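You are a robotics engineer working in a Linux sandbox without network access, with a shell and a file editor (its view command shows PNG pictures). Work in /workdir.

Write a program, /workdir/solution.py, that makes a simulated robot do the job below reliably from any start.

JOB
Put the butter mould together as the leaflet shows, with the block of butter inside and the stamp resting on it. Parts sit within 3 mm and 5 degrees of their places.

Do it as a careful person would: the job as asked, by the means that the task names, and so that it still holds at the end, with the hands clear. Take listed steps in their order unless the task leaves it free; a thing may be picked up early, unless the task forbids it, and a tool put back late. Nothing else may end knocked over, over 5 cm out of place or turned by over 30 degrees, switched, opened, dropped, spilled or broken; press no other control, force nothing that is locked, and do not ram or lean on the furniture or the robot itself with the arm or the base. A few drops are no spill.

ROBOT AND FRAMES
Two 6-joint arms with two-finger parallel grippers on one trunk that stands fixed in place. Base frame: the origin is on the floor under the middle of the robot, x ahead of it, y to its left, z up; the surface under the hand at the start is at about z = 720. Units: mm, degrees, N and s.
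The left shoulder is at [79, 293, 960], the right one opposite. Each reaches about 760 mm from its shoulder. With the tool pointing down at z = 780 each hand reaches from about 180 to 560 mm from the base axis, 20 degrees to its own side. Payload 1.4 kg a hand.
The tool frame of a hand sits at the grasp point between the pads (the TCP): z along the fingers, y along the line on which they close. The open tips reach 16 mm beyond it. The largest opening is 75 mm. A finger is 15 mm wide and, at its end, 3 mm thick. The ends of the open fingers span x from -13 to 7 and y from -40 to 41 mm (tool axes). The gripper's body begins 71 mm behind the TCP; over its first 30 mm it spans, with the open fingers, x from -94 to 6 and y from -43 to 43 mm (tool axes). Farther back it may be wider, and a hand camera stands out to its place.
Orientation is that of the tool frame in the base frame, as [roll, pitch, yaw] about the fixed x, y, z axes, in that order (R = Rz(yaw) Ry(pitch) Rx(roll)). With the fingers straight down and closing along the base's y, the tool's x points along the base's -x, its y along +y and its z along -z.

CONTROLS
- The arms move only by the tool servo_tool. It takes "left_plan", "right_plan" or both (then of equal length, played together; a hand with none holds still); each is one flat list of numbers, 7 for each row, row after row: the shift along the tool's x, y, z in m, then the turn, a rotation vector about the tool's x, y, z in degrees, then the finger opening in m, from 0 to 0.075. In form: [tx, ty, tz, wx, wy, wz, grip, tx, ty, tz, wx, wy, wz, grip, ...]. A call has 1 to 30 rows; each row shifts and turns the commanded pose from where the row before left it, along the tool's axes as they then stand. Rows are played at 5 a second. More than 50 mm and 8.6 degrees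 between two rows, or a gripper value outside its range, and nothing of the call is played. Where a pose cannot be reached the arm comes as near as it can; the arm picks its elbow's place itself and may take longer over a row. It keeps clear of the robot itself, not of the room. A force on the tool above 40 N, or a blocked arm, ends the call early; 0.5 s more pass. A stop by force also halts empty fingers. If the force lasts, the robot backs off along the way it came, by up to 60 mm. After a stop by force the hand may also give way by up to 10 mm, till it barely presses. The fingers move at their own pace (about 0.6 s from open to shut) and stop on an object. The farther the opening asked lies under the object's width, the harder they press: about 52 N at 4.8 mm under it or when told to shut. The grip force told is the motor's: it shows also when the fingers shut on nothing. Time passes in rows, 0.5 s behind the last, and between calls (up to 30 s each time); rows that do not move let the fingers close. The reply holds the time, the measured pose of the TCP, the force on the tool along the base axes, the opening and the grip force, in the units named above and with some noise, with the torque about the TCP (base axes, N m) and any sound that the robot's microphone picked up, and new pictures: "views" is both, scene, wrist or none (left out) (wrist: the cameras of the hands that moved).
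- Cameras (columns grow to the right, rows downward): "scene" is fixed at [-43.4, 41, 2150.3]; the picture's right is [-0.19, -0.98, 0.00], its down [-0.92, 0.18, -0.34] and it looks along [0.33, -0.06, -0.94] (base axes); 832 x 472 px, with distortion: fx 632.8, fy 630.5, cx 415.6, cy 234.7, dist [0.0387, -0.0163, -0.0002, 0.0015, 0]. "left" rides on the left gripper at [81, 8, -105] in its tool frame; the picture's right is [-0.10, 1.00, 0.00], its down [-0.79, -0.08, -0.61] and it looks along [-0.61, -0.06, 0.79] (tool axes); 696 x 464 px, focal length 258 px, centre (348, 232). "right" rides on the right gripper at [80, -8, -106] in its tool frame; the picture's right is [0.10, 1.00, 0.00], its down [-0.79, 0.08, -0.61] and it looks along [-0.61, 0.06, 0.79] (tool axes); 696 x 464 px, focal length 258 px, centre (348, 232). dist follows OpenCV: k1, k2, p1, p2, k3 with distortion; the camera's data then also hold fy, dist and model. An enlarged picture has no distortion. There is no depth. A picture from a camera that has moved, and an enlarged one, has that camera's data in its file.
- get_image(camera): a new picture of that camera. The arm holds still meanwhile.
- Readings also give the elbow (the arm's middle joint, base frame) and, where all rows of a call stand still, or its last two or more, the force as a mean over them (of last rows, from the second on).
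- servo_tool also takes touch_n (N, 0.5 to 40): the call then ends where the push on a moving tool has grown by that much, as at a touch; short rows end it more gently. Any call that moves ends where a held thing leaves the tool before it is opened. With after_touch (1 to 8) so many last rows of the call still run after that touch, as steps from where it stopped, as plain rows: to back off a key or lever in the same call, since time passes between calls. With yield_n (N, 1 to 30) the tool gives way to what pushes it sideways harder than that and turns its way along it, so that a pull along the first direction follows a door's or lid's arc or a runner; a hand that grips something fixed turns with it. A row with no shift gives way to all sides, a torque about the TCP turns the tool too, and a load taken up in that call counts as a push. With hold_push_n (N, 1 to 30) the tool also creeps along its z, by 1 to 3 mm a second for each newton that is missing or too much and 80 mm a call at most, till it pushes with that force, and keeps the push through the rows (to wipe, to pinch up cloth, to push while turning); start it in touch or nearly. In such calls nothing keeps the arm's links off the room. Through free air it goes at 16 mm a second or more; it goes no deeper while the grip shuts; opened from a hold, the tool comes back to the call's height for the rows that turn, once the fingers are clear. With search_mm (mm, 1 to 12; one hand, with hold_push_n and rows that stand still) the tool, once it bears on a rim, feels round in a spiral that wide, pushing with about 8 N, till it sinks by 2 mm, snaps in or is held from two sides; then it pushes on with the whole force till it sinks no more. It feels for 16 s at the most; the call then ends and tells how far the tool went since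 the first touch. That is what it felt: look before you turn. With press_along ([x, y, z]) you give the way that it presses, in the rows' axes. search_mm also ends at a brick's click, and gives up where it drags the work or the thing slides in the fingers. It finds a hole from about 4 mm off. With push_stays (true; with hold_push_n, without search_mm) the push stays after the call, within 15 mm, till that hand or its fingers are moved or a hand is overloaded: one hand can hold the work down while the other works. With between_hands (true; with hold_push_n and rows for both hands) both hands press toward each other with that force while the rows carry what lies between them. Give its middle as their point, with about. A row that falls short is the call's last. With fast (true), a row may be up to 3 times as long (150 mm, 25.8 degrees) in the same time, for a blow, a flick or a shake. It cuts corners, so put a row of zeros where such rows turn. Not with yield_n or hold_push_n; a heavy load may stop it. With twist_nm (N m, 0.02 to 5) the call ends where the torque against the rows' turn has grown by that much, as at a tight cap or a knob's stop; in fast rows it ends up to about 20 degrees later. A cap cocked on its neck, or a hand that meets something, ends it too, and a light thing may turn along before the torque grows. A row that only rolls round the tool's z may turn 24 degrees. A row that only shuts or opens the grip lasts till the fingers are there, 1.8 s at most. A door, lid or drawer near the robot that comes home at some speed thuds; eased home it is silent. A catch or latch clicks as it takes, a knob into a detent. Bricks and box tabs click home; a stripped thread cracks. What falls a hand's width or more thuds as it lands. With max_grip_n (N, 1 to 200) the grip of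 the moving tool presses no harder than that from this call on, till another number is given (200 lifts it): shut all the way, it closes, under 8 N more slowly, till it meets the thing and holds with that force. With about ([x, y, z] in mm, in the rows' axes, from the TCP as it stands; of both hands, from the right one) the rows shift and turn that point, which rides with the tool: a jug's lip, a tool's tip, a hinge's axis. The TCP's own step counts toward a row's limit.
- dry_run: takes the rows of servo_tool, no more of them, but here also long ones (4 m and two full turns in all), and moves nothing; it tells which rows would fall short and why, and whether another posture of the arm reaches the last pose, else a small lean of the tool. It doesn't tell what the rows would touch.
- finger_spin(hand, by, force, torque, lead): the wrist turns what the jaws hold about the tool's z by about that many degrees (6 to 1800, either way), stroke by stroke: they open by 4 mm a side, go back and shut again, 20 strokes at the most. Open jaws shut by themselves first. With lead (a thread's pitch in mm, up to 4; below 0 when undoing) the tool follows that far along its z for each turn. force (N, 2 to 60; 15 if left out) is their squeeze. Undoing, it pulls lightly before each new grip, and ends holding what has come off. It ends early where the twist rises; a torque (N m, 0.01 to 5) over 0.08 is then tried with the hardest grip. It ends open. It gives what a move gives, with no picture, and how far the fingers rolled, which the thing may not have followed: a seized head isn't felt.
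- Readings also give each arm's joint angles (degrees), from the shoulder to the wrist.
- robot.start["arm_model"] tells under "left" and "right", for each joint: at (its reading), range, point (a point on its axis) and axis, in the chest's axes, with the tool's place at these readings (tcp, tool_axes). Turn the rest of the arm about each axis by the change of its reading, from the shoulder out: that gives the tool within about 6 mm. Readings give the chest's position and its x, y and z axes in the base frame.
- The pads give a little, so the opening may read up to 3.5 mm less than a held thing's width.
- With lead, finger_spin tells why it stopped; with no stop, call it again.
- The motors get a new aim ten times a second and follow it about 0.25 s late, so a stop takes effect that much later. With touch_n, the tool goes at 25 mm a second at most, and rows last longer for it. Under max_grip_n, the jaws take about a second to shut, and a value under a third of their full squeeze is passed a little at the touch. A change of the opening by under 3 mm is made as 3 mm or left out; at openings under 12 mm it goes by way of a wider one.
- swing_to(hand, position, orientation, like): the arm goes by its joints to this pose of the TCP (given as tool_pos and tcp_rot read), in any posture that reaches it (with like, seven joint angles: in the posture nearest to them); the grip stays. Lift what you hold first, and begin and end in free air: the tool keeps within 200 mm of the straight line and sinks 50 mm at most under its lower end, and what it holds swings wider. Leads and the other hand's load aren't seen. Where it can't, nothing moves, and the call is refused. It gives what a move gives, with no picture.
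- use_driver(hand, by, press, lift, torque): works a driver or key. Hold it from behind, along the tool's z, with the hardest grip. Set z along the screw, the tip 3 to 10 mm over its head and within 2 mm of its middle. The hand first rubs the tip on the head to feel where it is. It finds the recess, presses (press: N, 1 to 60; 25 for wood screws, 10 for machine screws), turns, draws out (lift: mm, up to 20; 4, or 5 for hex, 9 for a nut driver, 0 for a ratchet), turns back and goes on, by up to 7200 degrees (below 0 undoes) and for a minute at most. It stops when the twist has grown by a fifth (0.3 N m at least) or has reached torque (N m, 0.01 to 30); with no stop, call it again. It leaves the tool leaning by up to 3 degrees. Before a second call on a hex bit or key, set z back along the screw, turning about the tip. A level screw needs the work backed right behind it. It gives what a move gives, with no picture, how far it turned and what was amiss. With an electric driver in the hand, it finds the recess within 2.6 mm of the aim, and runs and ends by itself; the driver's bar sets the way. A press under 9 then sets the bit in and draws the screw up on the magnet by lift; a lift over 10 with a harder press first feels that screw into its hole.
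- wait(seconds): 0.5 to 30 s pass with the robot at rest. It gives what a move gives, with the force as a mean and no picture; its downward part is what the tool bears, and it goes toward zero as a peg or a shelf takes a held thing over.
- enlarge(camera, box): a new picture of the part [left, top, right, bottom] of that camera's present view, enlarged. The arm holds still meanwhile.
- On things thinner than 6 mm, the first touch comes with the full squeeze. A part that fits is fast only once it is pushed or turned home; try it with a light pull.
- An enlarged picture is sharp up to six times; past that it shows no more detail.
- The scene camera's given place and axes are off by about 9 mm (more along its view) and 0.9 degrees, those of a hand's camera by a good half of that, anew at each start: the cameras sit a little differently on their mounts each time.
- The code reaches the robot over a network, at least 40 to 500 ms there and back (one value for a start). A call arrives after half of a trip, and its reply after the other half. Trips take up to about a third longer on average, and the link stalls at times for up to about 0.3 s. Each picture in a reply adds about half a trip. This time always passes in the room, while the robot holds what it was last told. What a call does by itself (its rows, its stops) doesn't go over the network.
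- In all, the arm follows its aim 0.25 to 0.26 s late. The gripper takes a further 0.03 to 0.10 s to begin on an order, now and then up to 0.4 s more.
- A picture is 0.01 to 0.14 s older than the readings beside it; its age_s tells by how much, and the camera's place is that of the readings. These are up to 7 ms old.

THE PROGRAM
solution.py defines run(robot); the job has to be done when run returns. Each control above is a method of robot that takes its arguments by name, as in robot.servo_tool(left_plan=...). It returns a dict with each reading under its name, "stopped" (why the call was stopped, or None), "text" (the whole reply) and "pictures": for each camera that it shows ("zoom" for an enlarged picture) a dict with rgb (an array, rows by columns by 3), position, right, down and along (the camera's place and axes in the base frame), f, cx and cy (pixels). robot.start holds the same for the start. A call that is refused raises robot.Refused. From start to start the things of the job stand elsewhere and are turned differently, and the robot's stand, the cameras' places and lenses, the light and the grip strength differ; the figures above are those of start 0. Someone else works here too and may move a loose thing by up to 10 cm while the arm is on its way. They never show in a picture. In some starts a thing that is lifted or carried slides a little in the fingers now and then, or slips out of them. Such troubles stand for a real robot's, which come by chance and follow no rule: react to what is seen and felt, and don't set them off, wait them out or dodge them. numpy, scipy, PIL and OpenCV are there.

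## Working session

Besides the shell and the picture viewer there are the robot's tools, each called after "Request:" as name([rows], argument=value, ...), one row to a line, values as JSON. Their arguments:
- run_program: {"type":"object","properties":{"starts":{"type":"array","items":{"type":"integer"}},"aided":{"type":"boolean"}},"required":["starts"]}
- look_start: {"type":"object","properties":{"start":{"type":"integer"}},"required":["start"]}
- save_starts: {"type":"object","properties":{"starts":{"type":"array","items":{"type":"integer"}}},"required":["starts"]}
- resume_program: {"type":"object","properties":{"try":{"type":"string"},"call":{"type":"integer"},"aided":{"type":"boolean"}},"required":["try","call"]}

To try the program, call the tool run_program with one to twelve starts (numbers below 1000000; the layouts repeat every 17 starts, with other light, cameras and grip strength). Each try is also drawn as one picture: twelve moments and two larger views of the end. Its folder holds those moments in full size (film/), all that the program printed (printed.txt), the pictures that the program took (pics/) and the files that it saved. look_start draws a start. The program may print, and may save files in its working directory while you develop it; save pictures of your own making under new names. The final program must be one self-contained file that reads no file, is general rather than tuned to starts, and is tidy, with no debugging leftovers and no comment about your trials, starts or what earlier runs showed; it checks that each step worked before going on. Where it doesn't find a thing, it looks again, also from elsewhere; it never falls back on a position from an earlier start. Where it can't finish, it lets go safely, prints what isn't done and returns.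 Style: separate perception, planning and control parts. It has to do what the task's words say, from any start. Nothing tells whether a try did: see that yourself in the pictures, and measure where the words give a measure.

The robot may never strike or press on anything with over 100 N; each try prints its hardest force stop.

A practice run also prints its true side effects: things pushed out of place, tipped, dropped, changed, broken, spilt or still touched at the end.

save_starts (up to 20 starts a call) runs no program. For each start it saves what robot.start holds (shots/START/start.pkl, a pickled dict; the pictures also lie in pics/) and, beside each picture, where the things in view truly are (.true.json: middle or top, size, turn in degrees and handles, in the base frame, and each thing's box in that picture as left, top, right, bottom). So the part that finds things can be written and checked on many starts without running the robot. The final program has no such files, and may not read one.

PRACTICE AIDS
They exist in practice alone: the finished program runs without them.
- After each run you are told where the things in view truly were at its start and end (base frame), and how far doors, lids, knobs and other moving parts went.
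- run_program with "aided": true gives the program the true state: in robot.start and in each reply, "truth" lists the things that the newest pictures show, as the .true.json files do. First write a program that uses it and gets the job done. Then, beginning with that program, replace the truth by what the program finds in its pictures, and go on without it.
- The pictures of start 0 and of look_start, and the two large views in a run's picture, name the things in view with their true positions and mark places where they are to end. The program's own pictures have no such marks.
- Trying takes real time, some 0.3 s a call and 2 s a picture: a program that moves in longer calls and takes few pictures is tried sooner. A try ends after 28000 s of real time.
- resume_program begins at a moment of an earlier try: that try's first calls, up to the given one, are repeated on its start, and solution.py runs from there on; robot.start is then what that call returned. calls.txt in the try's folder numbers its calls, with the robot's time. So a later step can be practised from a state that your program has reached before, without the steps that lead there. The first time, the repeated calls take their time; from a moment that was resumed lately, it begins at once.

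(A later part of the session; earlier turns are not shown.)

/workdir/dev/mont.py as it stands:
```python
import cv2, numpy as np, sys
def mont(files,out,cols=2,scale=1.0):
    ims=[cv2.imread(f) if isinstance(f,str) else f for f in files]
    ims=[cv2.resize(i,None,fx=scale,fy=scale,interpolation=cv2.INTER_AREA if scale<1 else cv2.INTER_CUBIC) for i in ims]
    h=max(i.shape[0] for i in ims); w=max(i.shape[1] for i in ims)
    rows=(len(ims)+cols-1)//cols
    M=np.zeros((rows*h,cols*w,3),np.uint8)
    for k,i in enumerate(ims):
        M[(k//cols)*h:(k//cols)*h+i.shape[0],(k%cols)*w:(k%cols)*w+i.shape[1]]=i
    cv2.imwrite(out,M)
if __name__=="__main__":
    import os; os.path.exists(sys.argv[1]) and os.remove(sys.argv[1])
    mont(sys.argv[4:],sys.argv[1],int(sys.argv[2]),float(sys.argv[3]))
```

```bash
cd /workdir && cat src/40_world.py
```

```text
class JointLink(Link):
    """An arm. Its value is how far the true joint angles lie from the readings."""

    def __init__(self, linkage, reading):
        super().__init__(np.zeros(6))
        self.linkage, self.reading = linkage, reading

    def matrix(self):
        return self.linkage.forward(self.reading + self.value)

    def basis(self):
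        return self.linkage.jacobian(self.reading + self.value)

    def moved(self, value, change):
        return value + change


class Hand(Body):
    """What is believed about one arm and its fingers."""

    def __init__(self, side, link):
        super().__init__(side, None, link)
        self.linkage, self.width = link.linkage, FULL_OPENING

    @property
    def joints(self):
        return self.link.reading + self.link.value

    def solids(self, with_camera=True):
        return arm_solids(self.linkage, self.joints, self.width, with_camera)


# How freely a thing can shift (mm) and turn (degrees) where it is.
LYING = np.array([1, 1, 0.05, 0.02, 0.02, 0.6])
LEANING = np.array([1, 1, 1, 1.5, 1.5, 1])
TUMBLED = np.array([1, 1, 1, 2, 2, 2])
RACKED = np.array([1.5, 0.6, 0.15, 0.8, 0.15, 0.4])


class Thing(Body):
    """A thing of the job. Its parent is the hand, rack or base that bears it; None for the table."""

    def __init__(self, kind, link):
        super().__init__(kind.name, kind.shape, link)
        self.kind, self.freedom, self.seat, self.groove_votes = kind, LYING, None, 0.0
        self.lost, self.handled = True, False
        self.trail = np.zeros(3), np.inf    # where it was last known to be, and how far from there it is looked for

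    @property
    def root(self):
        return self.parent if isinstance(self.parent, Thing) else self

    @property
    def solid(self):
        return self.pose, self.shape.solid

    @property
    def corners(self):
        return apply(self.pose, self.shape.corners)

    @property
    def pivot(self):
        """The axes, in its own frame, to which its freedom refers."""
        if isinstance(self.parent, Hand):
            return inverse(self.link.value) @ shift(*PAD)
        return np.eye(4) if self.parent else pose(self.link.value[:3, :3].T)


def lying_pose(kind, place):
    """The pose on the table into which a thing sinks from a pose just over it."""
    rest = max(kind.rests, key=lambda rest: (place @ inverse(rest))[2, 2])
    level = place @ inverse(rest)
    return shift(level[0, 3], level[1, 3], TABLE) @ turn("z", heading(level)) @ rest


def is_seated(place, seat):
    return (offset(place, seat) < (3, 4)).all()


def grounded(shape, place):
    """A pose over the origin with the same rotation, and the shape's lowest corner at height 0."""
    rotation = pose(place[:3, :3])
    return shift(z=-apply(rotation, shape.corners)[:, 2].min()) @ rotation


def camera_pose(picture):
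    left, _, right = np.linalg.svd(np.array([picture["right"], picture["down"], picture["along"]], float).T)
    return pose(left @ right, picture["position"])


class World:
    """Where the things, the hands and the cameras are believed to be."""

    JOINT_ERROR = np.array([0.8, 1.2, 1.5, 2.2, 2.2, 2.2])
    GOOD_FIT, SURE_FIT, CLEAR_FIT, PLAIN_FIT = 0.5, 0.68, 0.75, 0.82
    FINEST_PIXEL = 0.28

    def __init__(self, robot, arms):
        self.robot, self.belief, self.rng = robot, Belief(), np.random.default_rng(0)
        pictures = robot.start["pictures"]
        chains = {"scene": [self.belief.add(Link(camera_pose(pictures["scene"])), (8, 8, 16, 1, 1, 1))]}
        self.hands, self.things, self.fixtures, self.ground = {}, [], [], np.zeros((0, 3))
        for side, arm in arms.items():
            link = self.belief.add(JointLink(arm.linkage, arm.joints), self.JOINT_ERROR)
            mount = Link(inverse(link.matrix()) @ camera_pose(pictures[side]))
            self.hands[side], chains[side] = Hand(side, link), [link, self.belief.add(mount, (4, 4, 7, 0.4, 0.4, 0.4))]
        self.cameras = {name: View(name, pictures[name], chain) for name, chain in chains.items()}
        for kind in (BASE, LONG_RACK, SHORT_RACK, HOOP, LEAFLET, BUTTER, STAMP, SLAB):
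            thing = self._add(kind)
            if kind in RACKS:
                board, spacing = RACKS[kind]
                for sign in (1, -1):
                    self.put(self._add(board), thing, shift(0, sign * spacing, RACK_FLOOR), RACKED, 1.5)
        self.base = self.all(BASE)[0]

    # What is where

    def _add(self, kind):
        self.things.append(Thing(kind, self.belief.add(Link(np.eye(4)), np.zeros(6))))
        return self.things[-1]

    def all(self, kind):
        return [thing for thing in self.things if thing.kind is kind]

    def known(self):
        return [thing for thing in self.things if not thing.root.lost]

    def lost(self):
        return [thing for thing in self.things if thing.lost]

    def borne_by(self, body):
        return [thing for thing in self.things if thing.parent is body]

    def held(self):
        return next((thing for thing in self.things if isinstance(thing.parent, Hand)), None)

    def known_near(self, thing):
        """The other things that can show in a close picture of one."""
        return [one for one in self.known() if one is not thing and np.linalg.norm((one.pose - thing.pose)[:3, 3]) < 180]

    def touching(self, thing):
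        balls = placed_balls(thing.pose, thing.shape.balls)
        return [one for one in self.known() if one is not thing and clearance(balls, [one.solid]) < 6]

    def family(self, thing):
        """A thing with what it stands in, and whatever else stands in that."""
        return [thing.root] + self.borne_by(thing.root)

    def loose_parts(self):
        """The parts that are not in their seats, in the order of the steps."""
        return [part for kind in STEPS for part in self.all(kind) if part.seat is None]

    def open_seats(self, kind):
        taken = [part.seat for part in self.all(kind)]
        return [index for index, seat in enumerate(kind.fit.seats) if not any(a is b for a in seat for b in taken)]

    def solids(self, without=()):
        return [thing.solid for thing in self.known() if thing not in without] + self.fixtures

    def occluders(self, camera, without=()):
        arms = [solid for side, hand in self.hands.items() for solid in hand.solids(side != camera)]
        return self.solids(without) + arms + [(np.eye(4), SHOULDER_BEAM[None])]

    def put(self, thing, parent, place, freedom, doubt=1.0):
        """Notes that a thing now lies at about `place` in its parent's frame."""
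        thing.parent, thing.freedom, thing.lost, thing.seat = parent, np.asarray(freedom), False, None
        thing.shape, thing.handled = thing.kind.shape, thing.handled or bool(thing.kind.fit) and isinstance(parent, Hand)
        if thing.kind.soft and isinstance(parent, Hand):
            thing.shape = thing.shape.squeezed(np.abs(place[1, :3]).argmax(), parent.width)
        self.belief.reset(thing.link, place)
        self.loosen(thing, doubt)

    def put_in_seat(self, part, seat):
        self.put(part, self.base, seat, part.kind.fit.slack)
        part.seat = seat

    def _note_if_seated(self, thing):
        """Allows for a part that has fallen, or was left, in a seat."""
        for index in self.open_seats(thing.kind) if thing.handled and not self.base.lost else ():
            for seat in thing.kind.fit.seats[index]:
                if is_seated(inverse(self.base.pose) @ thing.pose, seat):
                    self.put_in_seat(thing, seat)

    def turn_over(self, thing, axis, degrees):
        """Turns a thing's model about its middle; all that is known of its place is kept."""
        self.belief.attach(thing.link, thing.shape.turned(axis, degrees))
        self.loosen(thing, 1)

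    def lose(self, thing):
        thing.trail = thing.pose[:3, 3], 200.0
        thing.parent, thing.lost, thing.seat = None, True, None
        for member in self.family(thing):
            member.groove_votes *= member.seat is not None

    def loosen(self, thing, factor):
        self.belief.loosen(thing.link, factor * thing.freedom, thing.pivot)

    def jostle(self, thing, factor):
        """Allows for a thing having been pushed about, along with what is seated in it."""
        self.loosen(thing.root, factor)
        for member in self.borne_by(thing.root):
            if member.seat is None:
                self.loosen(member, 0.5)
            else:
                self.put_in_seat(member, member.seat)

    def follow_arm(self, arm, strained):
        """Takes an arm's new readings; the joints' errors change with its posture and its load."""
        hand = self.hands[arm.side]
        travel = np.abs(arm.joints - hand.link.reading)
        if travel.max() > 0.15:
            share = 0.1 + 0.1 * strained + 0.004 * (travel + travel.max())
            self.belief.loosen(hand.link, self.JOINT_ERROR * np.minimum(share, 0.6))
        hand.link.reading, hand.width = arm.joints, arm.width

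    def note_ground(self):
        """Remembers where things have stood: between those places the table is known to be."""
        corners = np.vstack([self.ground] + [thing.corners for thing in self.known() if thing.parent is None])
        self.ground = corners[corners[:, 2] < TABLE + 15]

    # Pictures

    def whole_view(self, camera):
        return View(camera, self.robot.get_image(camera=camera)["pictures"][camera], self.cameras[camera].chain)

    def close_view(self, camera, points, margin):
        """A new view, enlarged on some points with `margin` mm round them; None if they are out of sight."""
        whole = self.cameras[camera]
        seen = apply(inverse(whole.pose), points)
        pixels, pixel_size = whole.pixels(seen), max(np.median(seen[:, 2]), 50) / whole.focal[0]
        pad = 4 + margin / pixel_size
        low, high = np.maximum(pixels.min(axis=0) - pad, 0), np.minimum(pixels.max(axis=0) + pad, whole.size)
        if (high - low).min() < 8 or seen[:, 2].max() < 50:
            return None
        size = np.maximum(high - low, whole.size * np.clip(self.FINEST_PIXEL / pixel_size, 1 / 6, 1))
        low = np.clip((low + high - size) / 2, 0, whole.size - size)
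        reply = self.robot.enlarge(camera=camera, box=[int(edge) for edge in np.r_[low, low + size]])
        return View(camera, reply["pictures"]["zoom"], whole.chain)

    def calibrate(self, view):
        """Finds how a hand's camera sits on its mount, from the fingers that it sees."""
        hand, prior = self.hands[view.camera], self.belief.save()
        fingers = Body("fingers", FingerOutline(hand.width), hand.link)
        (share, _), = fit_edges(self.belief, view, [fingers], list, self.rng)
        if share < self.SURE_FIT:
            self.belief.restore(prior)
        self.belief.loosen(view.chain[1], (0.3, 0.3, 0.4, 0.1, 0.1, 0.1))
        return share >= self.SURE_FIT

    def _fit_once(self, view, things):
        supports, prior = {}, self.belief.save()
        while things:
            results = fit_edges(self.belief, view, things, lambda: self.occluders(view.camera), self.rng)
            supports.update({thing: share if count >= 15 else None for thing, (share, count) in zip(things, results)})
            good = [thing for thing in things if supports[thing] is None or supports[thing] >= self.GOOD_FIT]
            if len(good) == len(things):
                break
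            self.belief.restore(prior)
            things = good
        return supports

    def fit(self, view, things):
        """Fits things to a view. Gives each one's support, or None where too little of it is in sight.

        Things that fit badly get a second chance with more freedom.
        """
        self.belief.loosen(view.chain[-1], (0.05, 0.05, 0.05, 0.02, 0.02, 0.02))
        prior = self.belief.save()
        supports = self._fit_once(view, things)
        doubtful = [thing for thing in things if supports[thing] is not None and supports[thing] < self.SURE_FIT]
        if doubtful:
            first = self.belief.save()
            self.belief.restore(prior)
            for thing in doubtful:
                self.loosen(thing, 5)
            if view.camera in self.hands:
                self.belief.loosen(view.chain[0], 0.3 * self.JOINT_ERROR)
            second = self._fit_once(view, things)
            gains = {thing: (second[thing] or 0) - support for thing, support in supports.items() if support is not None}
            if sum(gains.values()) > 0.15 and any((second[thing] or 0) > self.SURE_FIT for thing in doubtful):
                return second
            self.belief.restore(first)
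        return supports

    def _view_of(self, camera, things, focus=None):
        """A close view of some things, or of some points among them, as wide as the doubt about their places needs."""
        doubt = max(self.belief.spread(thing.chain, self.cameras[camera].chain)[:3].max() for thing in things)
        focus = np.vstack([thing.corners for thing in things]) if focus is None else focus
        return self.close_view(camera, focus, 8 + 2 * doubt)

    def look(self, camera, things, focus=None):
        """Takes a close picture of some things and brings the belief up to date with it."""
        view = self._view_of(camera, things, focus)
        if view is None:
            return dict.fromkeys(things)
        supports = self.fit(view, things)
        for thing in things:
            if thing.kind is SIDE_BOARD and thing is not self.held() and (supports[thing] or 0) > self.GOOD_FIT:
                self._check_grooves(view, thing)
        return supports

    def _check_grooves(self, view, board):
        """Turns a side board's model round if the pictures, taken together, show the grooves on its other face."""
        board.groove_votes += groove_evidence(view, board.pose, self.occluders(view.camera, [board]))
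        if board.groove_votes < -2:
            board.groove_votes *= -1
            self.turn_over(board, "z", 180)
            board.seat = None

    # Searching

    def colour_views(self, cameras):
        return [ColourMaps(self.whole_view(camera), self.occluders(camera)) for camera in cameras]

    def _template(self, thing, rest):
        return Template([(thing.kind, rest)] + [(one.kind, rest @ one.link.value) for one in self.borne_by(thing)], self.rng)

    def _standing_places(self, thing, pictures):
        rest = thing.kind.rests[0]
        template, ranked = self._template(thing, rest), []
        for colours in pictures:
            colours.discount(self.occluders(colours.view.camera))
            ranked += [(score, (colours, place @ rest)) for score, place in template.likely_places(colours, self.rng)]
        return [candidate for score, candidate in sorted(ranked, key=lambda pair: -pair[0]) if score > 0.5]

    def _tumbled_places(self, part, pictures):
        layers = [([TABLE_SOLID], TABLE_TOP)] + [([one.solid], one.kind.material) for one in self.known() if one is not part]
        silhouettes = [Silhouette(colours, layers + [(self.occluders(colours.view.camera, self.things), WHITE)])
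                       for colours in pictures]
        return tumbled_places(part.kind, silhouettes, *part.trail, self.rng)

    def _candidates(self, thing, pictures):
        """What the colours suggest for a lost thing: the picture, a pose, and the thing's freedom there."""
        if not thing.handled:
            for source, place in distinct(self._standing_places(thing, pictures), thing.shape)[:6]:
                yield source, place, LEANING if thing.kind in (BUTTER, LEAFLET) else LYING
        elif not self.base.lost:
            for index in self.open_seats(thing.kind):
                yield pictures[0], self.base.pose @ thing.kind.fit.seats[index][0], 0.3 * LYING
        if thing.kind.fit and len(pictures) > 1:
            for source, place in distinct(self._tumbled_places(thing, pictures), thing.shape)[:8]:
                yield source, place, TUMBLED

    def _rating(self, thing, colours, supports):
        """How well the edges and the colours of a picture bear out a thing on the table; None if it is out of sight."""
        family, rest = self.family(thing), grounded(thing.shape, thing.pose)
        shares = [supports[member] for member in family if supports[member] is not None]
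        match = self._template(thing, rest).match(colours, thing.pose @ inverse(rest), [member.solid for member in family],
                                                  self.occluders(colours.view.camera, family))
        return math.sqrt(np.mean(shares) * match) if shares and match is not None else None

    def _try_place(self, thing, source, place, freedom, pictures):
        """Fits a thing to all pictures, beginning at a place that one of them suggests; rates the outcome."""
        family, ratings = self.family(thing), []
        self.put(thing, None, place, freedom, 5)
        self.belief.loosen(thing.link, (80, 80, 0, 0, 0, 4), thing.pivot)
        self.belief.sighted(thing.chain, source.view.chain, 5 + np.ptp(thing.shape.corners) / 60)
        for colours in sorted(pictures, key=lambda picture: picture is not source):
            prior = self.belief.save()
            rating = self._rating(thing, colours, self._fit_once(colours.view, family))
            ratings += [] if rating is None else [rating]
            if not ratings or ratings[0] < self.GOOD_FIT:
                return 0.0
            if colours is not source and (rating or 0) < self.SURE_FIT:
                self.belief.restore(prior)
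        room = clearance(placed_balls(thing.pose, thing.shape.balls), self.solids(family))
        return (sum(ratings) + 0.5 * self.SURE_FIT) / (len(ratings) + 0.5) if room > -6 else 0.0

    def confirm(self, thing, cameras):
        """Rates a find on close pictures. These also tell it from poses that look the same from afar, and if it lies flat."""
        family, found, trials = self.family(thing), (thing.freedom, self.belief.save()), []
        views = list(filter(None, (self._view_of(camera, family) for camera in cameras)))
        for twin, flat in itertools.product((None, *thing.kind.twins), {False, thing.freedom is TUMBLED}):
            thing.freedom = found[0]
            self.belief.restore(found[1])
            if twin:
                self.turn_over(thing, *twin)
            if thing.kind.reversible and thing.pose[:3, 2] @ (-0.5, 0, 1) < -0.1:
                self.turn_over(thing, "y", 180)
            if flat and (offset(lying_pose(thing.kind, thing.pose), thing.pose) > (18, 12)).any():
                continue
            if flat:
                self.put(thing, None, lying_pose(thing.kind, thing.pose), LYING, 5)
            supports = [share for share in (self.fit(view, family)[thing] for view in views) if share is not None] or [0]
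            favour = abs(thing.pose[2, 2]) * (0.03 if thing.handled else 0.4) + 0.05 * flat + 0.02 * (not twin)
            trials.append((np.mean(supports) + favour, np.mean(sorted(supports)[-2:]), thing.freedom, self.belief.save()))
        _, support, thing.freedom, state = max(trials, key=lambda trial: trial[0])
        self.belief.restore(state)
        return support

    def find(self, thing, pictures, least=0.0):
        """Looks for a lost thing in pictures of one moment."""
        prior, trials = self.belief.save(), []
        for source, place, freedom in self._candidates(thing, pictures):
            rating = self._try_place(thing, source, place, freedom, pictures)
            trials.append((rating, source, freedom, self.belief.save()))
            self.belief.restore(prior)
            if rating > self.PLAIN_FIT:
                break
        least_afar, least_close = (self.GOOD_FIT, self.CLEAR_FIT) if thing.handled else (self.SURE_FIT, self.GOOD_FIT)
        for rating, source, thing.freedom, state in sorted(trials, key=lambda trial: -trial[0])[:2]:
            self.belief.restore(state)
            cameras = [colours.view.camera for colours in pictures if thing.kind.fit or colours is source]
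            if rating > max(least, least_afar) and self.confirm(thing, cameras) > least_close:
                self._note_if_seated(thing)
                return True
        self.belief.restore(prior)
        thing.lost, thing.trail = True, (thing.trail[0], 1.15 * thing.trail[1])
        return False

    def _line_up(self, colours):
        """Fits a picture to the known things and rates them. If they don't fit, what was learnt of the arm is dropped."""
        view, known = colours.view, self.known()
        for last_try in (view.camera not in self.hands, True):
            prior, supports = self.belief.save(), self.fit(view, known)
            ratings = {thing: self._rating(thing, colours, supports) for thing in known if thing.parent is None}
            ratings = {thing: rating for thing, rating in ratings.items() if rating is not None}
            if ratings and np.percentile(list(ratings.values()), 75) > self.CLEAR_FIT:
                return ratings
            self.belief.restore(prior)
            if last_try or not ratings:
                return {}
            self.belief.reset(view.chain[0], np.zeros(6))
            self.belief.loosen(view.chain[0], self.JOINT_ERROR)

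    def _reconsider(self, thing, pictures, ratings):
        """Gives up a place that no picture bears out. One that they bear out only fairly well may yield to a better."""
        if np.mean(ratings) > self.PLAIN_FIT - 0.04:
            return
        freedom = thing.freedom
        self.lose(thing)
        if max(ratings) > self.GOOD_FIT and not self.find(thing, pictures, np.mean(ratings) + 0.05):
            thing.freedom, thing.lost = freedom, False

    def survey(self):
        """Checks the known things and finds what it can. The scene camera's plain finds line the other cameras up."""
        pictures = self.colour_views(self.cameras)
        for thing in self.lost():
            if thing.kind in (BASE, HOOP, *RACKS):
                self.find(thing, pictures[:1], self.CLEAR_FIT)
        ratings = [self._line_up(colours) for colours in pictures]
        for thing in self.known():
            self._reconsider(thing, pictures, [each[thing] for each in ratings if thing in each] or [1])
        for thing in self.lost():
            self.find(thing, pictures)
        share, place = max((pail_place(colours.view) for colours in pictures), key=lambda pair: pair[0])
        if share > 0.35:
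            self.fixtures = [(place, PAIL)]
```

```bash
cd /workdir && sed -n 60,200p runs/062_start10/log.txt | cut -c1-170; cat runs/062_start10/printed.txt | tail -30
```

```text
[31 74s]    look 35 r Bu=0.12 Bu(-104,-20,117)
[31 74s]    look 36 s Bu=0.36 Bu(-104,-20,116)
[31 74s]    look 37 l Bu=- Bu(-104,-20,116)
[31 74s]    look 38 r Bu=0.03 Bu(-104,-20,116)
[31 74s]  find butter False   
[34 74s]    look 39 s St=- St(-95,580,0)
[34 74s]    look 40 l St=0.81 St(-96,580,-0)
[34 74s]    look 41 r St=0.44 St(-96,580,-0)
[34 74s]  find stamp True [203.6  58.1 720. ] 177 tilt 0 (-96,580,-0)
[34 74s]  find slab False   
[34 74s]  pail [array([ 800., -670.])]
[34 74s]  survey 44 lost ['hoop', 'leaflet', 'butter', 'slab']
[39 111s]  find hoop False   
[39 111s]    look 45 s B=0.50 LR=0.57 S=0.49 S=0.26 SR=0.51 E=0.60 E=0.76 St=- B(-26,-16,0) St(-96,580,-0)
[39 111s]    look 46 l B=0.82 LR=0.70 S=0.85 S=0.68 SR=0.87 E=- E=0.81 St=0.51 B(-25,-16,-0) St(-98,577,0)
[39 111s]    look 47 r B=0.90 LR=0.79 S=0.84 S=0.89 SR=0.76 E=0.64 E=0.68 St=0.55 B(-24,-15,-0) St(-93,577,0)
[42 111s]    look 48 s H=0.05 H(-22,-323,77)
[42 111s]    look 49 l H=- H(-22,-323,77)
[42 111s]    look 50 r H=0.72 H(-22,-324,77)
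[45 111s]    look 51 s H=0.05 H(-20,-321,79)
[45 111s]    look 52 l H=- H(-20,-321,79)
[45 111s]    look 53 r H=0.86 H(-21,-322,79)
[45 111s]  find hoop False   
[45 111s]  find leaflet False   
[45 111s]  find butter False   
[47 111s]    look 54 s St=0.69 St(-73,720,110)
[47 111s]    look 55 l St=- St(-73,720,110)
[47 111s]  find stamp True [202.8 198.9 844.2] 133 tilt 58 (-73,720,110)
[47 111s]  find slab False   
[47 111s]  pail [array([ 806., -670.])]
[47 111s]  survey 58 lost ['hoop', 'leaflet', 'butter', 'slab']
[52 144s]  find hoop False   
[52 144s]    look 59 s B=0.39 LR=0.70 S=- S=- SR=0.57 E=0.50 E=0.57 St=- B(-24,-15,-0) St(-71,721,110)
[52 144s]    look 60 l B=0.86 LR=0.85 S=0.89 S=0.80 SR=0.85 E=0.88 E=0.76 St=- B(-24,-16,-0) St(-71,720,110)
[52 144s]    look 61 r B=0.83 LR=0.63 S=0.93 S=0.95 SR=0.85 E=- E=0.91 St=0.31 B(-22,-13,-0) St(-71,721,110)
[54 144s]    look 62 s H=- H(-15,-232,42)
[54 144s]    look 63 l H=0.79 H(-15,-229,42)
[54 144s]  find hoop True [ 475.1 -577.7  762.3] -26 tilt 17 (-15,-229,42)
[54 144s]  find leaflet False   
[54 144s]  find butter False   
[54 144s]  find stamp False   
[54 144s]  find slab False   
[54 144s]  pail [array([ 806., -664.])]
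[54 144s]  survey 66 lost ['leaflet', 'butter', 'stamp', 'slab']
[59 179s]    look 67 s B=0.35 LR=0.61 S=0.35 S=0.16 SR=0.50 E=0.40 E=0.63 H=0.22 B(-22,-14,0) H(-15,-230,42)
[59 179s]    look 68 l B=0.70 LR=- S=- S=- SR=- E=- E=- H=0.79 B(-22,-13,-0) H(-13,-236,40)
[59 179s]    look 69 r B=0.90 LR=0.74 S=0.71 S=0.74 SR=0.89 E=0.85 E=0.90 H=0.15 B(-21,-13,-0) H(-11,-236,40)
[59 179s]  find long rack False   
[59 179s]  find hoop False   
[59 179s]  find leaflet False   
[59 179s]  find butter False   
[61 179s]    look 70 s St=0.38 St(26,760,123)
[61 179s]    look 71 r St=- St(26,760,123)
[61 179s]  find stamp False   
[61 179s]  find slab False   
[61 179s]  pail [array([ 812., -670.])]
[61 179s]  survey 74 lost ['hoop', 'leaflet', 'butter', 'stamp', 'slab']
[67 214s]    look 75 s H=0.74 H(-37,-118,0)
[67 214s]  find hoop True [ 453.3 -468.7  720. ] -90 tilt 0 (-37,-118,0)
[67 214s]    look 76 s B=0.30 LR=0.49 S=- S=- SR=0.47 E=0.46 E=0.56 H=0.88 B(-21,-13,-0) H(-37,-119,0)
[67 214s]    look 77 l B=0.88 LR=0.73 S=0.89 S=0.88 SR=0.74 E=0.69 E=0.74 H=0.53 B(-22,-14,-0) H(-36,-119,-0)
[67 214s]    look 78 r B=0.91 LR=0.69 S=0.86 S=0.84 SR=0.73 E=- E=- H=- B(-21,-13,-0) H(-35,-119,-0)
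[67 214s]  find short rack False   
[69 214s]    look 79 s H=0.21 H(-37,-182,56)
[69 214s]    look 80 l H=0.70 H(-42,-169,60)
[71 214s]    look 81 s H=- H(2,-220,44)
[71 214s]    look 82 l H=0.76 H(2,-220,45)
[71 214s]  find hoop True [ 491.8 -568.6  765.3] 143 tilt 16 (2,-220,45)
[71 214s]  find leaflet False   
[71 214s]  find butter False   
[71 214s]  find stamp False   
[71 214s]  find slab False   
[71 214s]  pail [array([ 812., -664.])]
[71 214s]  survey 85 lost ['leaflet', 'butter', 'stamp', 'slab']
[76 249s]    look 86 s B=0.46 LR=0.60 S=0.57 S=0.49 SR=0.60 E=0.47 E=0.74 H=0.29 B(-21,-13,-0) H(2,-220,45)
[76 249s]    look 87 l B=0.72 LR=0.81 S=0.90 S=0.84 SR=0.87 E=0.72 E=0.76 H=- B(-21,-13,-0) H(1,-220,45)
[76 249s]    look 88 r B=0.90 LR=0.78 S=0.88 S=0.88 SR=0.94 E=0.78 E=0.81 H=0.27 B(-21,-13,-0) H(3,-220,45)
[78 249s]    look 89 s H=0.04 H(5,-343,56)
[78 249s]    look 90 r H=0.83 H(8,-349,50)
[78 249s]  find hoop False   
[78 249s]  find leaflet False   
[78 249s]  find butter False   
[78 249s]  find stamp False   
[78 249s]  find slab False   
[78 249s]  pail [array([ 812., -664.])]
[78 249s]  survey 93 lost ['hoop', 'leaflet', 'butter', 'stamp', 'slab']
[84 277s]    look 94 s H=0.75 H(-35,-118,0)
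[84 277s]  find hoop True [ 455.2 -468.6  720. ] 90 tilt 0 (-35,-118,0)
[84 277s]    look 95 s B=0.27 LR=0.62 S=- S=- SR=0.54 E=0.46 E=0.51 H=0.85 B(-21,-13,-0) H(-34,-119,0)
[84 277s]    look 96 l B=0.86 LR=0.72 S=0.89 S=0.85 SR=0.88 E=0.81 E=0.93 H=0.55 B(-21,-13,0) H(-35,-117,-0)
[84 277s]    look 97 r B=0.87 LR=- S=- S=- SR=- E=- E=- H=0.29 B(-21,-13,0) H(-35,-117,-0)
[84 277s]  find short rack False   
[87 277s]    look 98 s H=0.20 H(-29,-14,-0)
[87 277s]    look 99 l H=0.89 H(-29,-14,-0)
[87 277s]    look 100 r H=0.93 H(-21,-12,-0)
[87 277s]  find hoop True [ 469.2 -363.4  719.8] -94 tilt 0 (-21,-12,-0)
[87 277s]  find leaflet False   
[90 277s]    look 101 s Bu=0.31 Bu(-81,-46,87)
[90 277s]    look 102 l Bu=0.07 Bu(-81,-46,87)
[90 277s]    look 103 r Bu=0.00 Bu(-81,-46,87)
[90 277s]    look 104 s Bu=0.31 Bu(-81,-46,87)
[90 277s]    look 105 l Bu=0.03 Bu(-81,-46,87)
[90 277s]    look 106 r Bu=0.00 Bu(-81,-46,87)
[93 277s]    look 107 s Bu=0.69 Bu(-99,-16,122)
[93 277s]    look 108 l Bu=- Bu(-99,-16,122)
[93 277s]    look 109 r Bu=- Bu(-99,-16,122)
[93 277s]    look 110 s Bu=0.41 Bu(-98,-16,122)
[93 277s]    look 111 l Bu=- Bu(-98,-16,122)
[93 277s]    look 112 r Bu=- Bu(-98,-16,122)
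[93 277s]  find butter True [ 239.9 -185.8  867.5] -156 tilt 71 (-99,-16,122)
[93 277s]  find stamp False   
[93 277s]  find slab False   
[93 277s]  pail [array([ 812., -664.])]
[93 277s]  survey 115 lost ['leaflet', 'stamp', 'slab']
Traceback (most recent call last):
  File "solution.py", line 2737, in run
    job=Job(Spy(robot)); job._step_back(); job._locate(); w,P,S=job.world,job.planner,job.skills
                                           ~~~~~~~~~~~^^
  File "solution.py", line 2584, in _locate
    raise Mishap(f"the {self._missing()[0].name} is nowhere to be seen")
<run_path>.Mishap: the stamp is nowhere to be seen
```

```bash
cd /workdir && cat src/90_job.py src/25_room.py src/35_detect.py
```

```text
# ----------------------------------------------------------------------------
# The job
# ----------------------------------------------------------------------------

class Job:
    """Works through the leaflet's steps, and starts anew from what it sees when one goes wrong."""

    MOST_CARRIES, MOST_REPEATS = 50, 5

    def __init__(self, robot):
        self.robot, self.skills, self.mishaps = robot, Skills(robot), collections.Counter()
        self.world, self.planner = self.skills.world, self.skills.planner
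        self.uncalibrated = [side for side in self.world.hands if not self.world.calibrate(self.world.cameras[side])]
        self.unsettled, self.in_doubt, self.tries = True, True, 0
        self.troubles = (Mishap, robot.Refused, np.linalg.LinAlgError)

    def run(self):
        for _ in range(self.MOST_CARRIES):
            try:
                if not self._advance():
                    break
            except self.troubles as mishap:
                print(f"Planning anew: {mishap}")
                self.unsettled, self.in_doubt = True, self.in_doubt or not isinstance(mishap, Surprise)
                stage = str(mishap), len(self.world.loose_parts())
                self.mishaps[stage] += 1
                if self.mishaps[stage] > self.MOST_REPEATS:
                    break
        self._withdraw()
        self._report()

    def _advance(self):
        """Makes the next carry; tells whether there was one to make."""
        if self.unsettled:
            self._step_back()
        self._locate()
        held = self.world.held()
        self.tries = self.tries + 1 if held else 0
        carry = self.planner.onward(held, may_seat=self.tries < 2) if held else self.planner.next_carry()
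        if carry is None:
            self.skills.inspect()
            return False
        if not np.isfinite(carry.cost):
            for part in self.world.loose_parts():
                if part.handled and part is not held:
                    self.world.lose(part)
            raise Mishap("no hand has a way to make the next step")
        if not held:
            self._begin(carry)
        if self.world.held():
            self.skills.deliver(carry)
        return True

    def _begin(self, carry):
        try:
            (self.skills.shove if carry.held is None else self.skills.take)(carry)
        except Mishap as mishap:
            if not isinstance(mishap, Surprise):
                self.planner.discourage(carry)
            raise

    def _step_back(self):
        """Frees the hands from whatever they were doing; a part stays in the fingers."""
        held = self.world.held()
        if held and not held.kind.fit:
            self.skills.let_go(held)
        for side in self.world.hands:
            self.skills.rise(side)
        for side, arm in self.skills.arms.items():
            if arm.adrift:
                self.skills.park(side)
        self.unsettled = False

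    def _missing(self):
        return [thing for thing in self.world.lost() if thing is self.world.base or thing.kind.fit or self.world.borne_by(thing)]

    def _locate(self):
        """Checks all places after a mishap, and finds what is lost: from the posts, then from one lookout after another."""
        world, skills = self.world, self.skills
        if not self._missing() and (world.held() or not self.in_doubt):
            return
        skills.park_both()
        self.in_doubt = False
        self.uncalibrated = [side for side in self.uncalibrated if not world.calibrate(world.whole_view(side))]
        world.survey()
        for posture, side in itertools.product(LOOKOUTS, world.hands):
            if self._missing():
                skills.park(other(side))
                skills.travel(side, posture)
                world.survey()
        world.note_ground()
        if world.base.lost and world.borne_by(world.base):
            world.lose(world.borne_by(world.base)[-1])      # the mould looks different if its last part has come out
        if self._missing():
            raise Mishap(f"the {self._missing()[0].name} is nowhere to be seen")

    def _withdraw(self):
        """Puts down what is still held and takes both hands clear."""
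        for last_try in (False, False, True, True):
            try:
                self._step_back()
                held = self.world.held()
                carry = held and self.planner.onward(held, may_seat=False)
                if carry and np.isfinite(carry.cost) and not last_try:
                    self.skills.deliver(carry)
                elif held:
                    self.skills.set_down(held)
                return self.skills.park_both()
            except self.troubles as mishap:
                print(f"While withdrawing: {mishap}")

    def _report(self):
        undone = [part.name for part in self.world.loose_parts()]
        print("Not in place: " + ", ".join(undone) if undone else "The mould is put together.")


def run(robot):
    Job(robot).run()
TABLE_SOLID = (np.eye(4), np.array([box(4000, 4000, (0, TABLE))]))
SHOULDER_BEAM = box((-250, 162), 870, (TABLE + 20, 855))
TRUNK_SOLID = (np.eye(4), np.array([SHOULDER_BEAM, box((-250, 80), 330, (0, 1500)),
                                    box((-20, 120), (240, 360), (0, 1010)), box((-20, 120), (-360, -240), (0, 1010))]))


def placed_balls(frames, balls):
    centres = apply(frames, balls[..., :3])
    return np.concatenate([centres, np.broadcast_to(balls[..., 3:], centres.shape[:-1] + (1,))], axis=-1)


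def hand_balls(tools, openings):
    apart = np.multiply.outer(np.multiply.outer(openings, HAND_BALL_SIDES / 2), (0, 1, 0, 0))
    return placed_balls(tools, HAND_BALLS + apart)


def arm_balls(linkage, joints, opening):
    *links, _, tools = linkage.frames(joints)
    return np.concatenate([hand_balls(tools, opening)] + [placed_balls(*pair) for pair in zip(links, LINK_BALLS)], axis=-2)


def clearance(balls, solids, enough=60.0):
    """For each set of balls, the gap to the nearest solid. A solid is a pose and its boxes."""
    flat = balls.reshape(-1, 4)
    gaps = np.full(len(flat), enough)
    for frame, boxes in solids:
        local = apply(inverse(frame), flat[:, :3])
        beyond = np.maximum(boxes[:, 0].min(axis=0) - local, local - boxes[:, 1].max(axis=0)).max(axis=1)
        near = np.flatnonzero(beyond - flat[:, 3] < gaps)
        gaps[near] = np.minimum(gaps[near], box_distance(boxes, local[near]) - flat[near, 3])
    return gaps.reshape(balls.shape[:-1]).min(axis=-1, initial=enough)
class ColourMaps:
    """How well each pixel of a view fits each material, from 0 to 1."""

    TO_FEATURES = np.array([[0.2, 0.25, 0.05], [1, -1, 0], [0, 0.8, -0.8]], np.float32).T
    ANY_COLOUR = 4e-4

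    def __init__(self, view, solids):
        self.view = view
        gain = np.float32(TABLE_COLOUR / self._table_colour(solids))
        features = (view.image * gain) @ self.TO_FEATURES
        self.fits = np.array([self._likelihood(features, material, 255 * gain) for material in MATERIALS])
        rivals = [self.fits[1:].max(axis=0)] + [self.fits[0]] * (len(MATERIALS) - 1)
        maps = [np.float16(fit / (fit + rival + self.ANY_COLOUR)) for fit, rival in zip(self.fits, rivals)]
        self.plain = self.maps = np.pad(maps, ((0, 0), (1, 1), (1, 1)), constant_values=0.3)

    def _table_colour(self, solids):
        points = np.array(list(itertools.product(range(300, 650, 8), range(-450, 350, 8), [TABLE + 1])))
        pixels = self.view.project(points)
        bare = self.view.shows(pixels) & ~hidden(points, self.view.pose[:3, 3], solids)
        return np.median(self.view.colours(pixels[bare][None])[0], axis=0) if bare.sum() > 50 else np.array(TABLE_COLOUR)

    def _likelihood(self, features, material, brightest):
        shades, nearest = np.minimum(np.float32(material.shades), brightest) @ self.TO_FEATURES, np.float32(np.inf)
        for light, dark in zip(shades, shades[1:]):
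            offset, step = features - light, dark - light
            offset -= np.clip(offset @ step / (step @ step + 1), 0, 1)[..., None] * step
            nearest = np.minimum(nearest, np.einsum("...i,...i", offset, offset))
        return (1 + nearest / (8 * material.scatter ** 2)) ** -5 / material.scatter ** 2

    def discount(self, solids):
        """Lets the pixels that known solids cover count for less."""
        covered = np.zeros(self.plain.shape[1:], np.uint8)
        for frame, boxes in solids:
            for corners in apply(inverse(self.view.pose) @ frame, box_corners(boxes)):
                if corners[:, 2].min() > 20:
                    cv2.fillConvexPoly(covered, cv2.convexHull(np.int32(self.view.pixels(corners) + 1.5)), 1)
        self.maps = self.plain * np.float16(1 - 0.5 * covered)
        self.maps[0, covered > 0] = 0.6

    def cells(self, places, points):
        pixels = self.view.pixels(apply(inverse(self.view.pose) @ places, points))
        return tuple(np.moveaxis(np.clip(pixels + 1.5, 0, self.view.size + 1).astype(np.int32), -1, 0)[::-1])


class Template:
    """Groups of points of one material each: in some things that stand together (kind, pose), and round them.

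    Round them the table should show, and their own material should not.
    """

    def __init__(self, members, rng):
        def within(boxes, count):
            picks = np.array(boxes)[rng.integers(len(boxes), size=count)]
            return rng.uniform(picks[:, 0], picks[:, 1])

        groups, eyes = [], apply(turn("z", np.arange(0, 360, 45)), [(600, 0, 1000)])[:, 0]
        for kind, place in members:
            shape, others = kind.shape, [(frame, one.shape.solid) for one, frame in members if frame is not place]
            inset = (shape.points - 4 * (shape.face_a + shape.face_b))[shape.convex]
            points = rng.permutation(apply(place, np.vstack([rng.choice(inset, 135), within(shape.boxes, 75)])))
            points = points[np.mean([hidden(points, eye, others) for eye in eyes], axis=0) < 0.3]
            if len(points) > 50:
                groups.append((kind.material, points[:70]))
            if kind.marks:
                groups.append((kind.marks[0], apply(place, within(kind.marks[1], 30))))
        corners = np.vstack([apply(place, kind.shape.corners) for kind, place in members])
        ground = within([(corners.min(axis=0) - 18, corners.max(axis=0) + 18)], 3000) * (1, 1, 0)
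        gaps = np.min([box_distance(kind.shape.boxes, apply(inverse(place), ground)) for kind, place in members], axis=0)
        ring = ground[(gaps > 7) & (gaps < 16)]
        groups += [(TABLE_TOP, ring[:40]), (groups[0][0], ring[40:80])]
        self.points = np.vstack([points for _, points in groups])
        self.materials = np.array([MATERIALS.index(material) for material, points in groups for _ in points])
        self.groups = np.repeat(np.eye(len(groups)), [len(points) for _, points in groups], axis=0)
        self.weights = np.r_[np.full(len(groups) - 2, 0.65 / (len(groups) - 2)), 0.12, 0.23]
        self.inside, self.unwanted = ~self.groups[:, -2:].any(axis=1), self.groups[:, -1]

    def _score(self, values, picks):
        """The groups' mean fits, multiplied so that each of them has to be there."""
        groups, values = self.groups[picks], np.abs(self.unwanted[picks] - values)
        return np.exp(np.log((values @ groups + 0.6) / (groups.sum(axis=0) + 1)) @ self.weights)

    def likely_places(self, colours, rng):
        """Where on the table the things may be: pairs of a score and a pose."""
        def scores(guesses, picks=slice(None)):
            places = shift(guesses[..., 0], guesses[..., 1], TABLE) @ turn("z", guesses[..., 2])
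            return self._score(colours.maps[(self.materials[picks], *colours.cells(places, self.points[picks]))], picks)

        def best(guesses, picks, count):
            return guesses[np.argsort(-in_batches(lambda batch: scores(batch, picks), guesses))[:count]]

        grid = np.stack(np.meshgrid(np.arange(100, 1000, 12.0), np.arange(-800, 700, 12.0), 0), axis=-1).reshape(-1, 3)
        grid[:, 2] = rng.uniform(0, 360, len(grid))
        grid = best(grid, self.inside, 1200)[:, None] + np.outer(np.arange(0, 360, 15), (0, 0, 1))
        grid, seeds = grid.reshape(-1, 3), np.zeros((0, 3))
        for guess in best(grid, slice(None, None, 2), 3000):
            if len(seeds) < 24 and (np.abs((guess - seeds + 180) % 360 - 180) > (30, 30, 25)).any(axis=1).all():
                seeds = np.vstack([seeds, guess])
        for step in (10, 8, 6, 4, 3, 2):
            guesses = seeds[:, None] + step * np.vstack([np.zeros(3), rng.normal(size=(60, 3))])
            seeds = guesses[np.arange(len(seeds)), scores(guesses).argmax(axis=1)]
        return [(score, shift(x, y, TABLE) @ turn("z", yaw)) for score, (x, y, yaw) in zip(scores(seeds), seeds)]

    def match(self, colours, place, own, others):
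        """The score at one place, from the points that no solid hides; None if most are out of sight."""
        view, points = colours.view, apply(place, self.points) + (0, 0, 1)
        seen = view.shows(view.project(points)) & ~hidden(points, view.pose[:3, 3], others)
        if seen[self.inside].mean() < 0.5:
            return None
        for frame, boxes in own:
            seen &= (box_distance(boxes, apply(inverse(frame), points)) < 2) | ~hidden(points, view.pose[:3, 3], [(frame, boxes)])
        return self._score(colours.plain[(self.materials[seen], *colours.cells(place, self.points[seen]))], seen)


class Silhouette:
    """How much of its own colour a part would cover in a picture, where no known thing accounts for that colour."""

    FAR = 4000.0

    def __init__(self, colours, layers):
        """The layers are what is known to be in the picture: pairs of some solids and their material."""
        self.colours, view = colours, colours.view
        pixels = np.dstack(np.meshgrid(*(np.arange(0.5, size, 2) for size in view.size)))
        far = apply(view.pose, self.FAR * np.insert((pixels - view.centre) / view.focal, 2, 1, axis=2)).reshape(-1, 3)
        shares = np.reshape([free_sight(far, view.pose[:3, 3], solids) for solids, _ in layers], (-1, *pixels.shape[:2]))
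        whole = np.ix_(np.arange(view.size[1]) // 2, np.arange(view.size[0]) // 2)
        expected = np.array([MATERIALS.index(material) for _, material in layers])[shares.argmin(axis=0)[whole]]
        rival = np.take_along_axis(colours.fits, expected[None], 0) + colours.fits[0] + colours.ANY_COLOUR
        table = cv2.erode(np.uint8(colours.plain[0] > 0.7), np.ones((5, 5)))
        if table.any():
            cv2.fillConvexPoly(table, cv2.convexHull(cv2.findNonZero(table)), 1)
        self.votes = np.minimum(np.pad((colours.fits - rival) / (colours.fits + rival), ((0, 0), (1, 1), (1, 1))), table)
        self.depth = np.pad(self.FAR * shares.min(axis=0)[whole], 1)

    def evidence(self, places, points, materials):
        """From 1 where the picture shows a point's material to -1 where it doesn't; 0 where the point is hidden."""
        cells = self.colours.cells(places, points)
        depths = apply(inverse(self.colours.view.pose) @ places, points)[..., 2]
        return self.votes[(materials, *cells)] * (depths < self.depth[cells] + 4)

    def score(self, places, points, normals, materials):
        """The evidence of the surface that faces the camera, by its area in the picture."""
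        eyes = (inverse(places) @ self.colours.view.pose)[..., :3, 3]
        areas = np.maximum(eyes / np.linalg.norm(eyes, axis=-1, keepdims=True) @ normals.T, 0)
        return 4 * (areas * self.evidence(places, points, materials)).mean(axis=-1)


def tumbled_places(kind, silhouettes, origin, reach, rng):
    """The poses of all sorts in which a part may lie, the likeliest first; each with the picture that shows it best.

    It has probably not got farther from `origin` than `reach` mm.
    """
    points, normals = kind.shape.surface(240, rng)
    materials = np.full(len(points), MATERIALS.index(kind.material))
    if kind.marks:
        materials[box_distance(kind.shape.boxes, points) > 0.5] = MATERIALS.index(kind.marks[0])
    points = points - kind.shape.middle

    def oddness(spots):
        return 3e-4 * spots[..., 2] + 0.1 * (np.linalg.norm((spots - origin)[..., :2], axis=-1) / reach) ** 4

    def scores(places, count=None):
        surface = points[:count], normals[:count], materials[:count]
        return np.array([silhouette.score(places, *surface) for silhouette in silhouettes]) - oddness(places[..., :3, 3])

    spots = np.mgrid[150:900:8, -700:600:8, TABLE + 6:TABLE + 130:12].reshape(3, -1).T
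    evidence = sum(one.evidence(np.eye(4), spots, MATERIALS.index(kind.material)) - oddness(spots) for one in silhouettes)
    spots = spots[np.argsort(-evidence)[(1500 * rng.random(16000) ** 2).astype(int)]]
    places = pose(Rotation.random(len(spots), rng).as_matrix(), spots) @ shift(*-rng.choice(points, len(spots)).T)
    places = places[np.argsort(-in_batches(lambda batch: scores(batch, 80).sum(axis=0), places))[:160]]
    for step in (12, 10, 8, 7, 6, 5, 4, 3, 2, 1.5):
        twists = step * np.vstack([np.zeros(6), rng.normal(size=(50, 6)) * rng.random((50, 1))])
        guesses = places[:, None] @ [from_twist(twist * (1, 1, 1, 2.5, 1.5, 1.5)) for twist in twists]
        totals = in_batches(lambda batch: scores(batch).sum(axis=0), guesses, 10)
        best = np.argsort(-totals.max(axis=1))[:int(0.85 * len(places))]
        places = guesses[best, totals.argmax(axis=1)[best]]
    return [(silhouettes[best].colours, place @ shift(*-kind.shape.middle))
            for best, place in zip(scores(places).argmax(axis=0), places)]


def pail_place(view):
    """Where the whey pail most likely stands: the share of its blue rim that shows, and its pose."""
    red, _, blue = np.moveaxis(view.image / (view.image.mean(axis=2, keepdims=True) + 20), 2, 0)
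    blueness, (radius, height) = np.pad(blue - red, 1, constant_values=np.nan), PAIL_RIM
    rings = (turn("z", np.arange(0, 360, 10)) @ shift(radius + np.c_[[0, -14, 14]], 0, height))[..., :3, 3]

    def blue_share(centres):
        cells = np.clip(view.project(centres[:, None] + rings[:, None]) + 1.5, 0, view.size + 1).astype(int)
        rim, inside, outside = blueness[cells[..., 1], cells[..., 0]]
        return np.nan_to_num(np.clip(10 * (rim - np.maximum(inside, outside)), -1, 1)).mean(axis=1)

    spots = np.mgrid[200:1100:6, -1000:1000:6, TABLE:TABLE + 1].reshape(3, -1).T
    shares = in_batches(blue_share, spots)
    return shares.max(), shift(*spots[shares.argmax()])


def distinct(candidates, shape):
    """Leaves out the pairs of a picture and a pose that are much like an earlier one."""
    kept = []
    for source, place in candidates:
        gaps = (np.linalg.norm(apply(place, shape.corners)[:, None] - apply(earlier, shape.corners), axis=2)
                for picture, earlier in kept if picture is source)
        if all(gap.min(axis=1).max() > 15 for gap in gaps):
            kept.append((source, place))
    return kept
```

View /workdir/runs/062_start10/film.png

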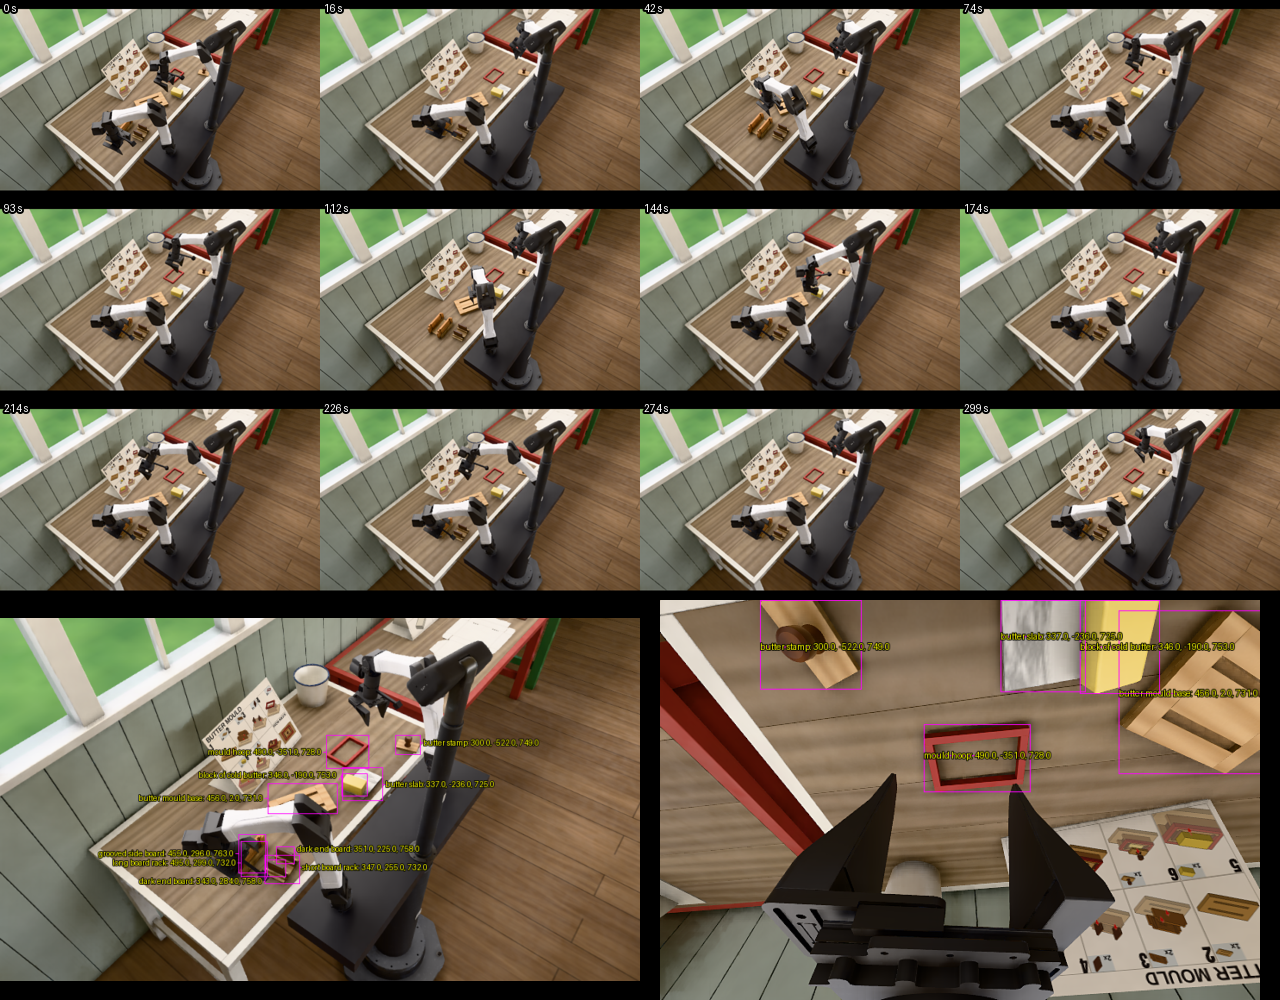

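```bash
cd /workdir && ls runs/062_start10/pics | head -8; cat runs/062_start10/pics/*scene*.json | head -c 900; echo; ls -d runs/*_start10; ls shots/10 shots/10/pics 2>/dev/null; cat shots/10/pics/000_scene.json; cd dev && python3 mont.py /tmp/m.png 2 1 ../runs/062_start10/ov_002.jpg ../runs/062_start10/ov_015.jpg ../runs/062_start10/ov_005.jpg ../runs/062_start10/ov_003.jpg
```

```text
000_left.json
000_left.png
000_right.json
000_right.png
000_scene.json
000_scene.png
006_scene.json
006_scene.png
{"position": [-356.9, 876.4, 2179.2], "right": [-0.8004, -0.5994, 0.0], "down": [-0.4577, 0.6112, -0.6457], "along": [0.3871, -0.5168, -0.7636], "f": 632.8, "cx": 415.6, "cy": 234.7, "fy": 630.5, "dist": [0.0387, -0.0163, -0.0002, 0.0015, 0], "model": "radial", "age_s": 0.021}{"position": [-356.9, 876.4, 2179.2], "right": [-0.8004, -0.5994, 0.0], "down": [-0.4577, 0.6112, -0.6457], "along": [0.3871, -0.5168, -0.7636], "f": 632.8, "cx": 415.6, "cy": 234.7, "fy": 630.5, "dist": [0.0387, -0.0163, -0.0002, 0.0015, 0], "model": "radial", "age_s": 0.026}{"position": [-356.9, 876.4, 2179.2], "right": [-0.8004, -0.5994, 0.0], "down": [-0.4577, 0.6112, -0.6457], "along": [0.3871, -0.5168, -0.7636], "f": 632.8, "cx": 415.6, "cy": 234.7, "fy": 630.5, "dist": [0.0387, -0.0163, -0.0002, 0.0015, 0], "model": "radial", "age_s": 0.042}{"position": [-356.9, 876.4, 2179.2], "right": [-0.8004, -0.5994, 0.0
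runs/022_start10
runs/023_start10
runs/024_start10
runs/025_start10
runs/026_start10
runs/028_start10
runs/029_start10
runs/034_start10
runs/046_start10
runs/047_start10
runs/060_start10
runs/062_start10
shots/10:
pics
start.pkl

shots/10/pics:
000_left.json
000_left.png
000_left.true.json
000_right.json
000_right.png
000_right.true.json
000_scene.json
000_scene.png
000_scene.true.json
{"position": [-356.9, 876.4, 2179.2], "right": [-0.8004, -0.5994, 0.0], "down": [-0.4577, 0.6112, -0.6457], "along": [0.3871, -0.5168, -0.7636], "f": 632.8, "cx": 415.6, "cy": 234.7, "fy": 630.5, "dist": [0.0387, -0.0163, -0.0002, 0.0015, 0], "model": "radial", "age_s": 0.021}
```

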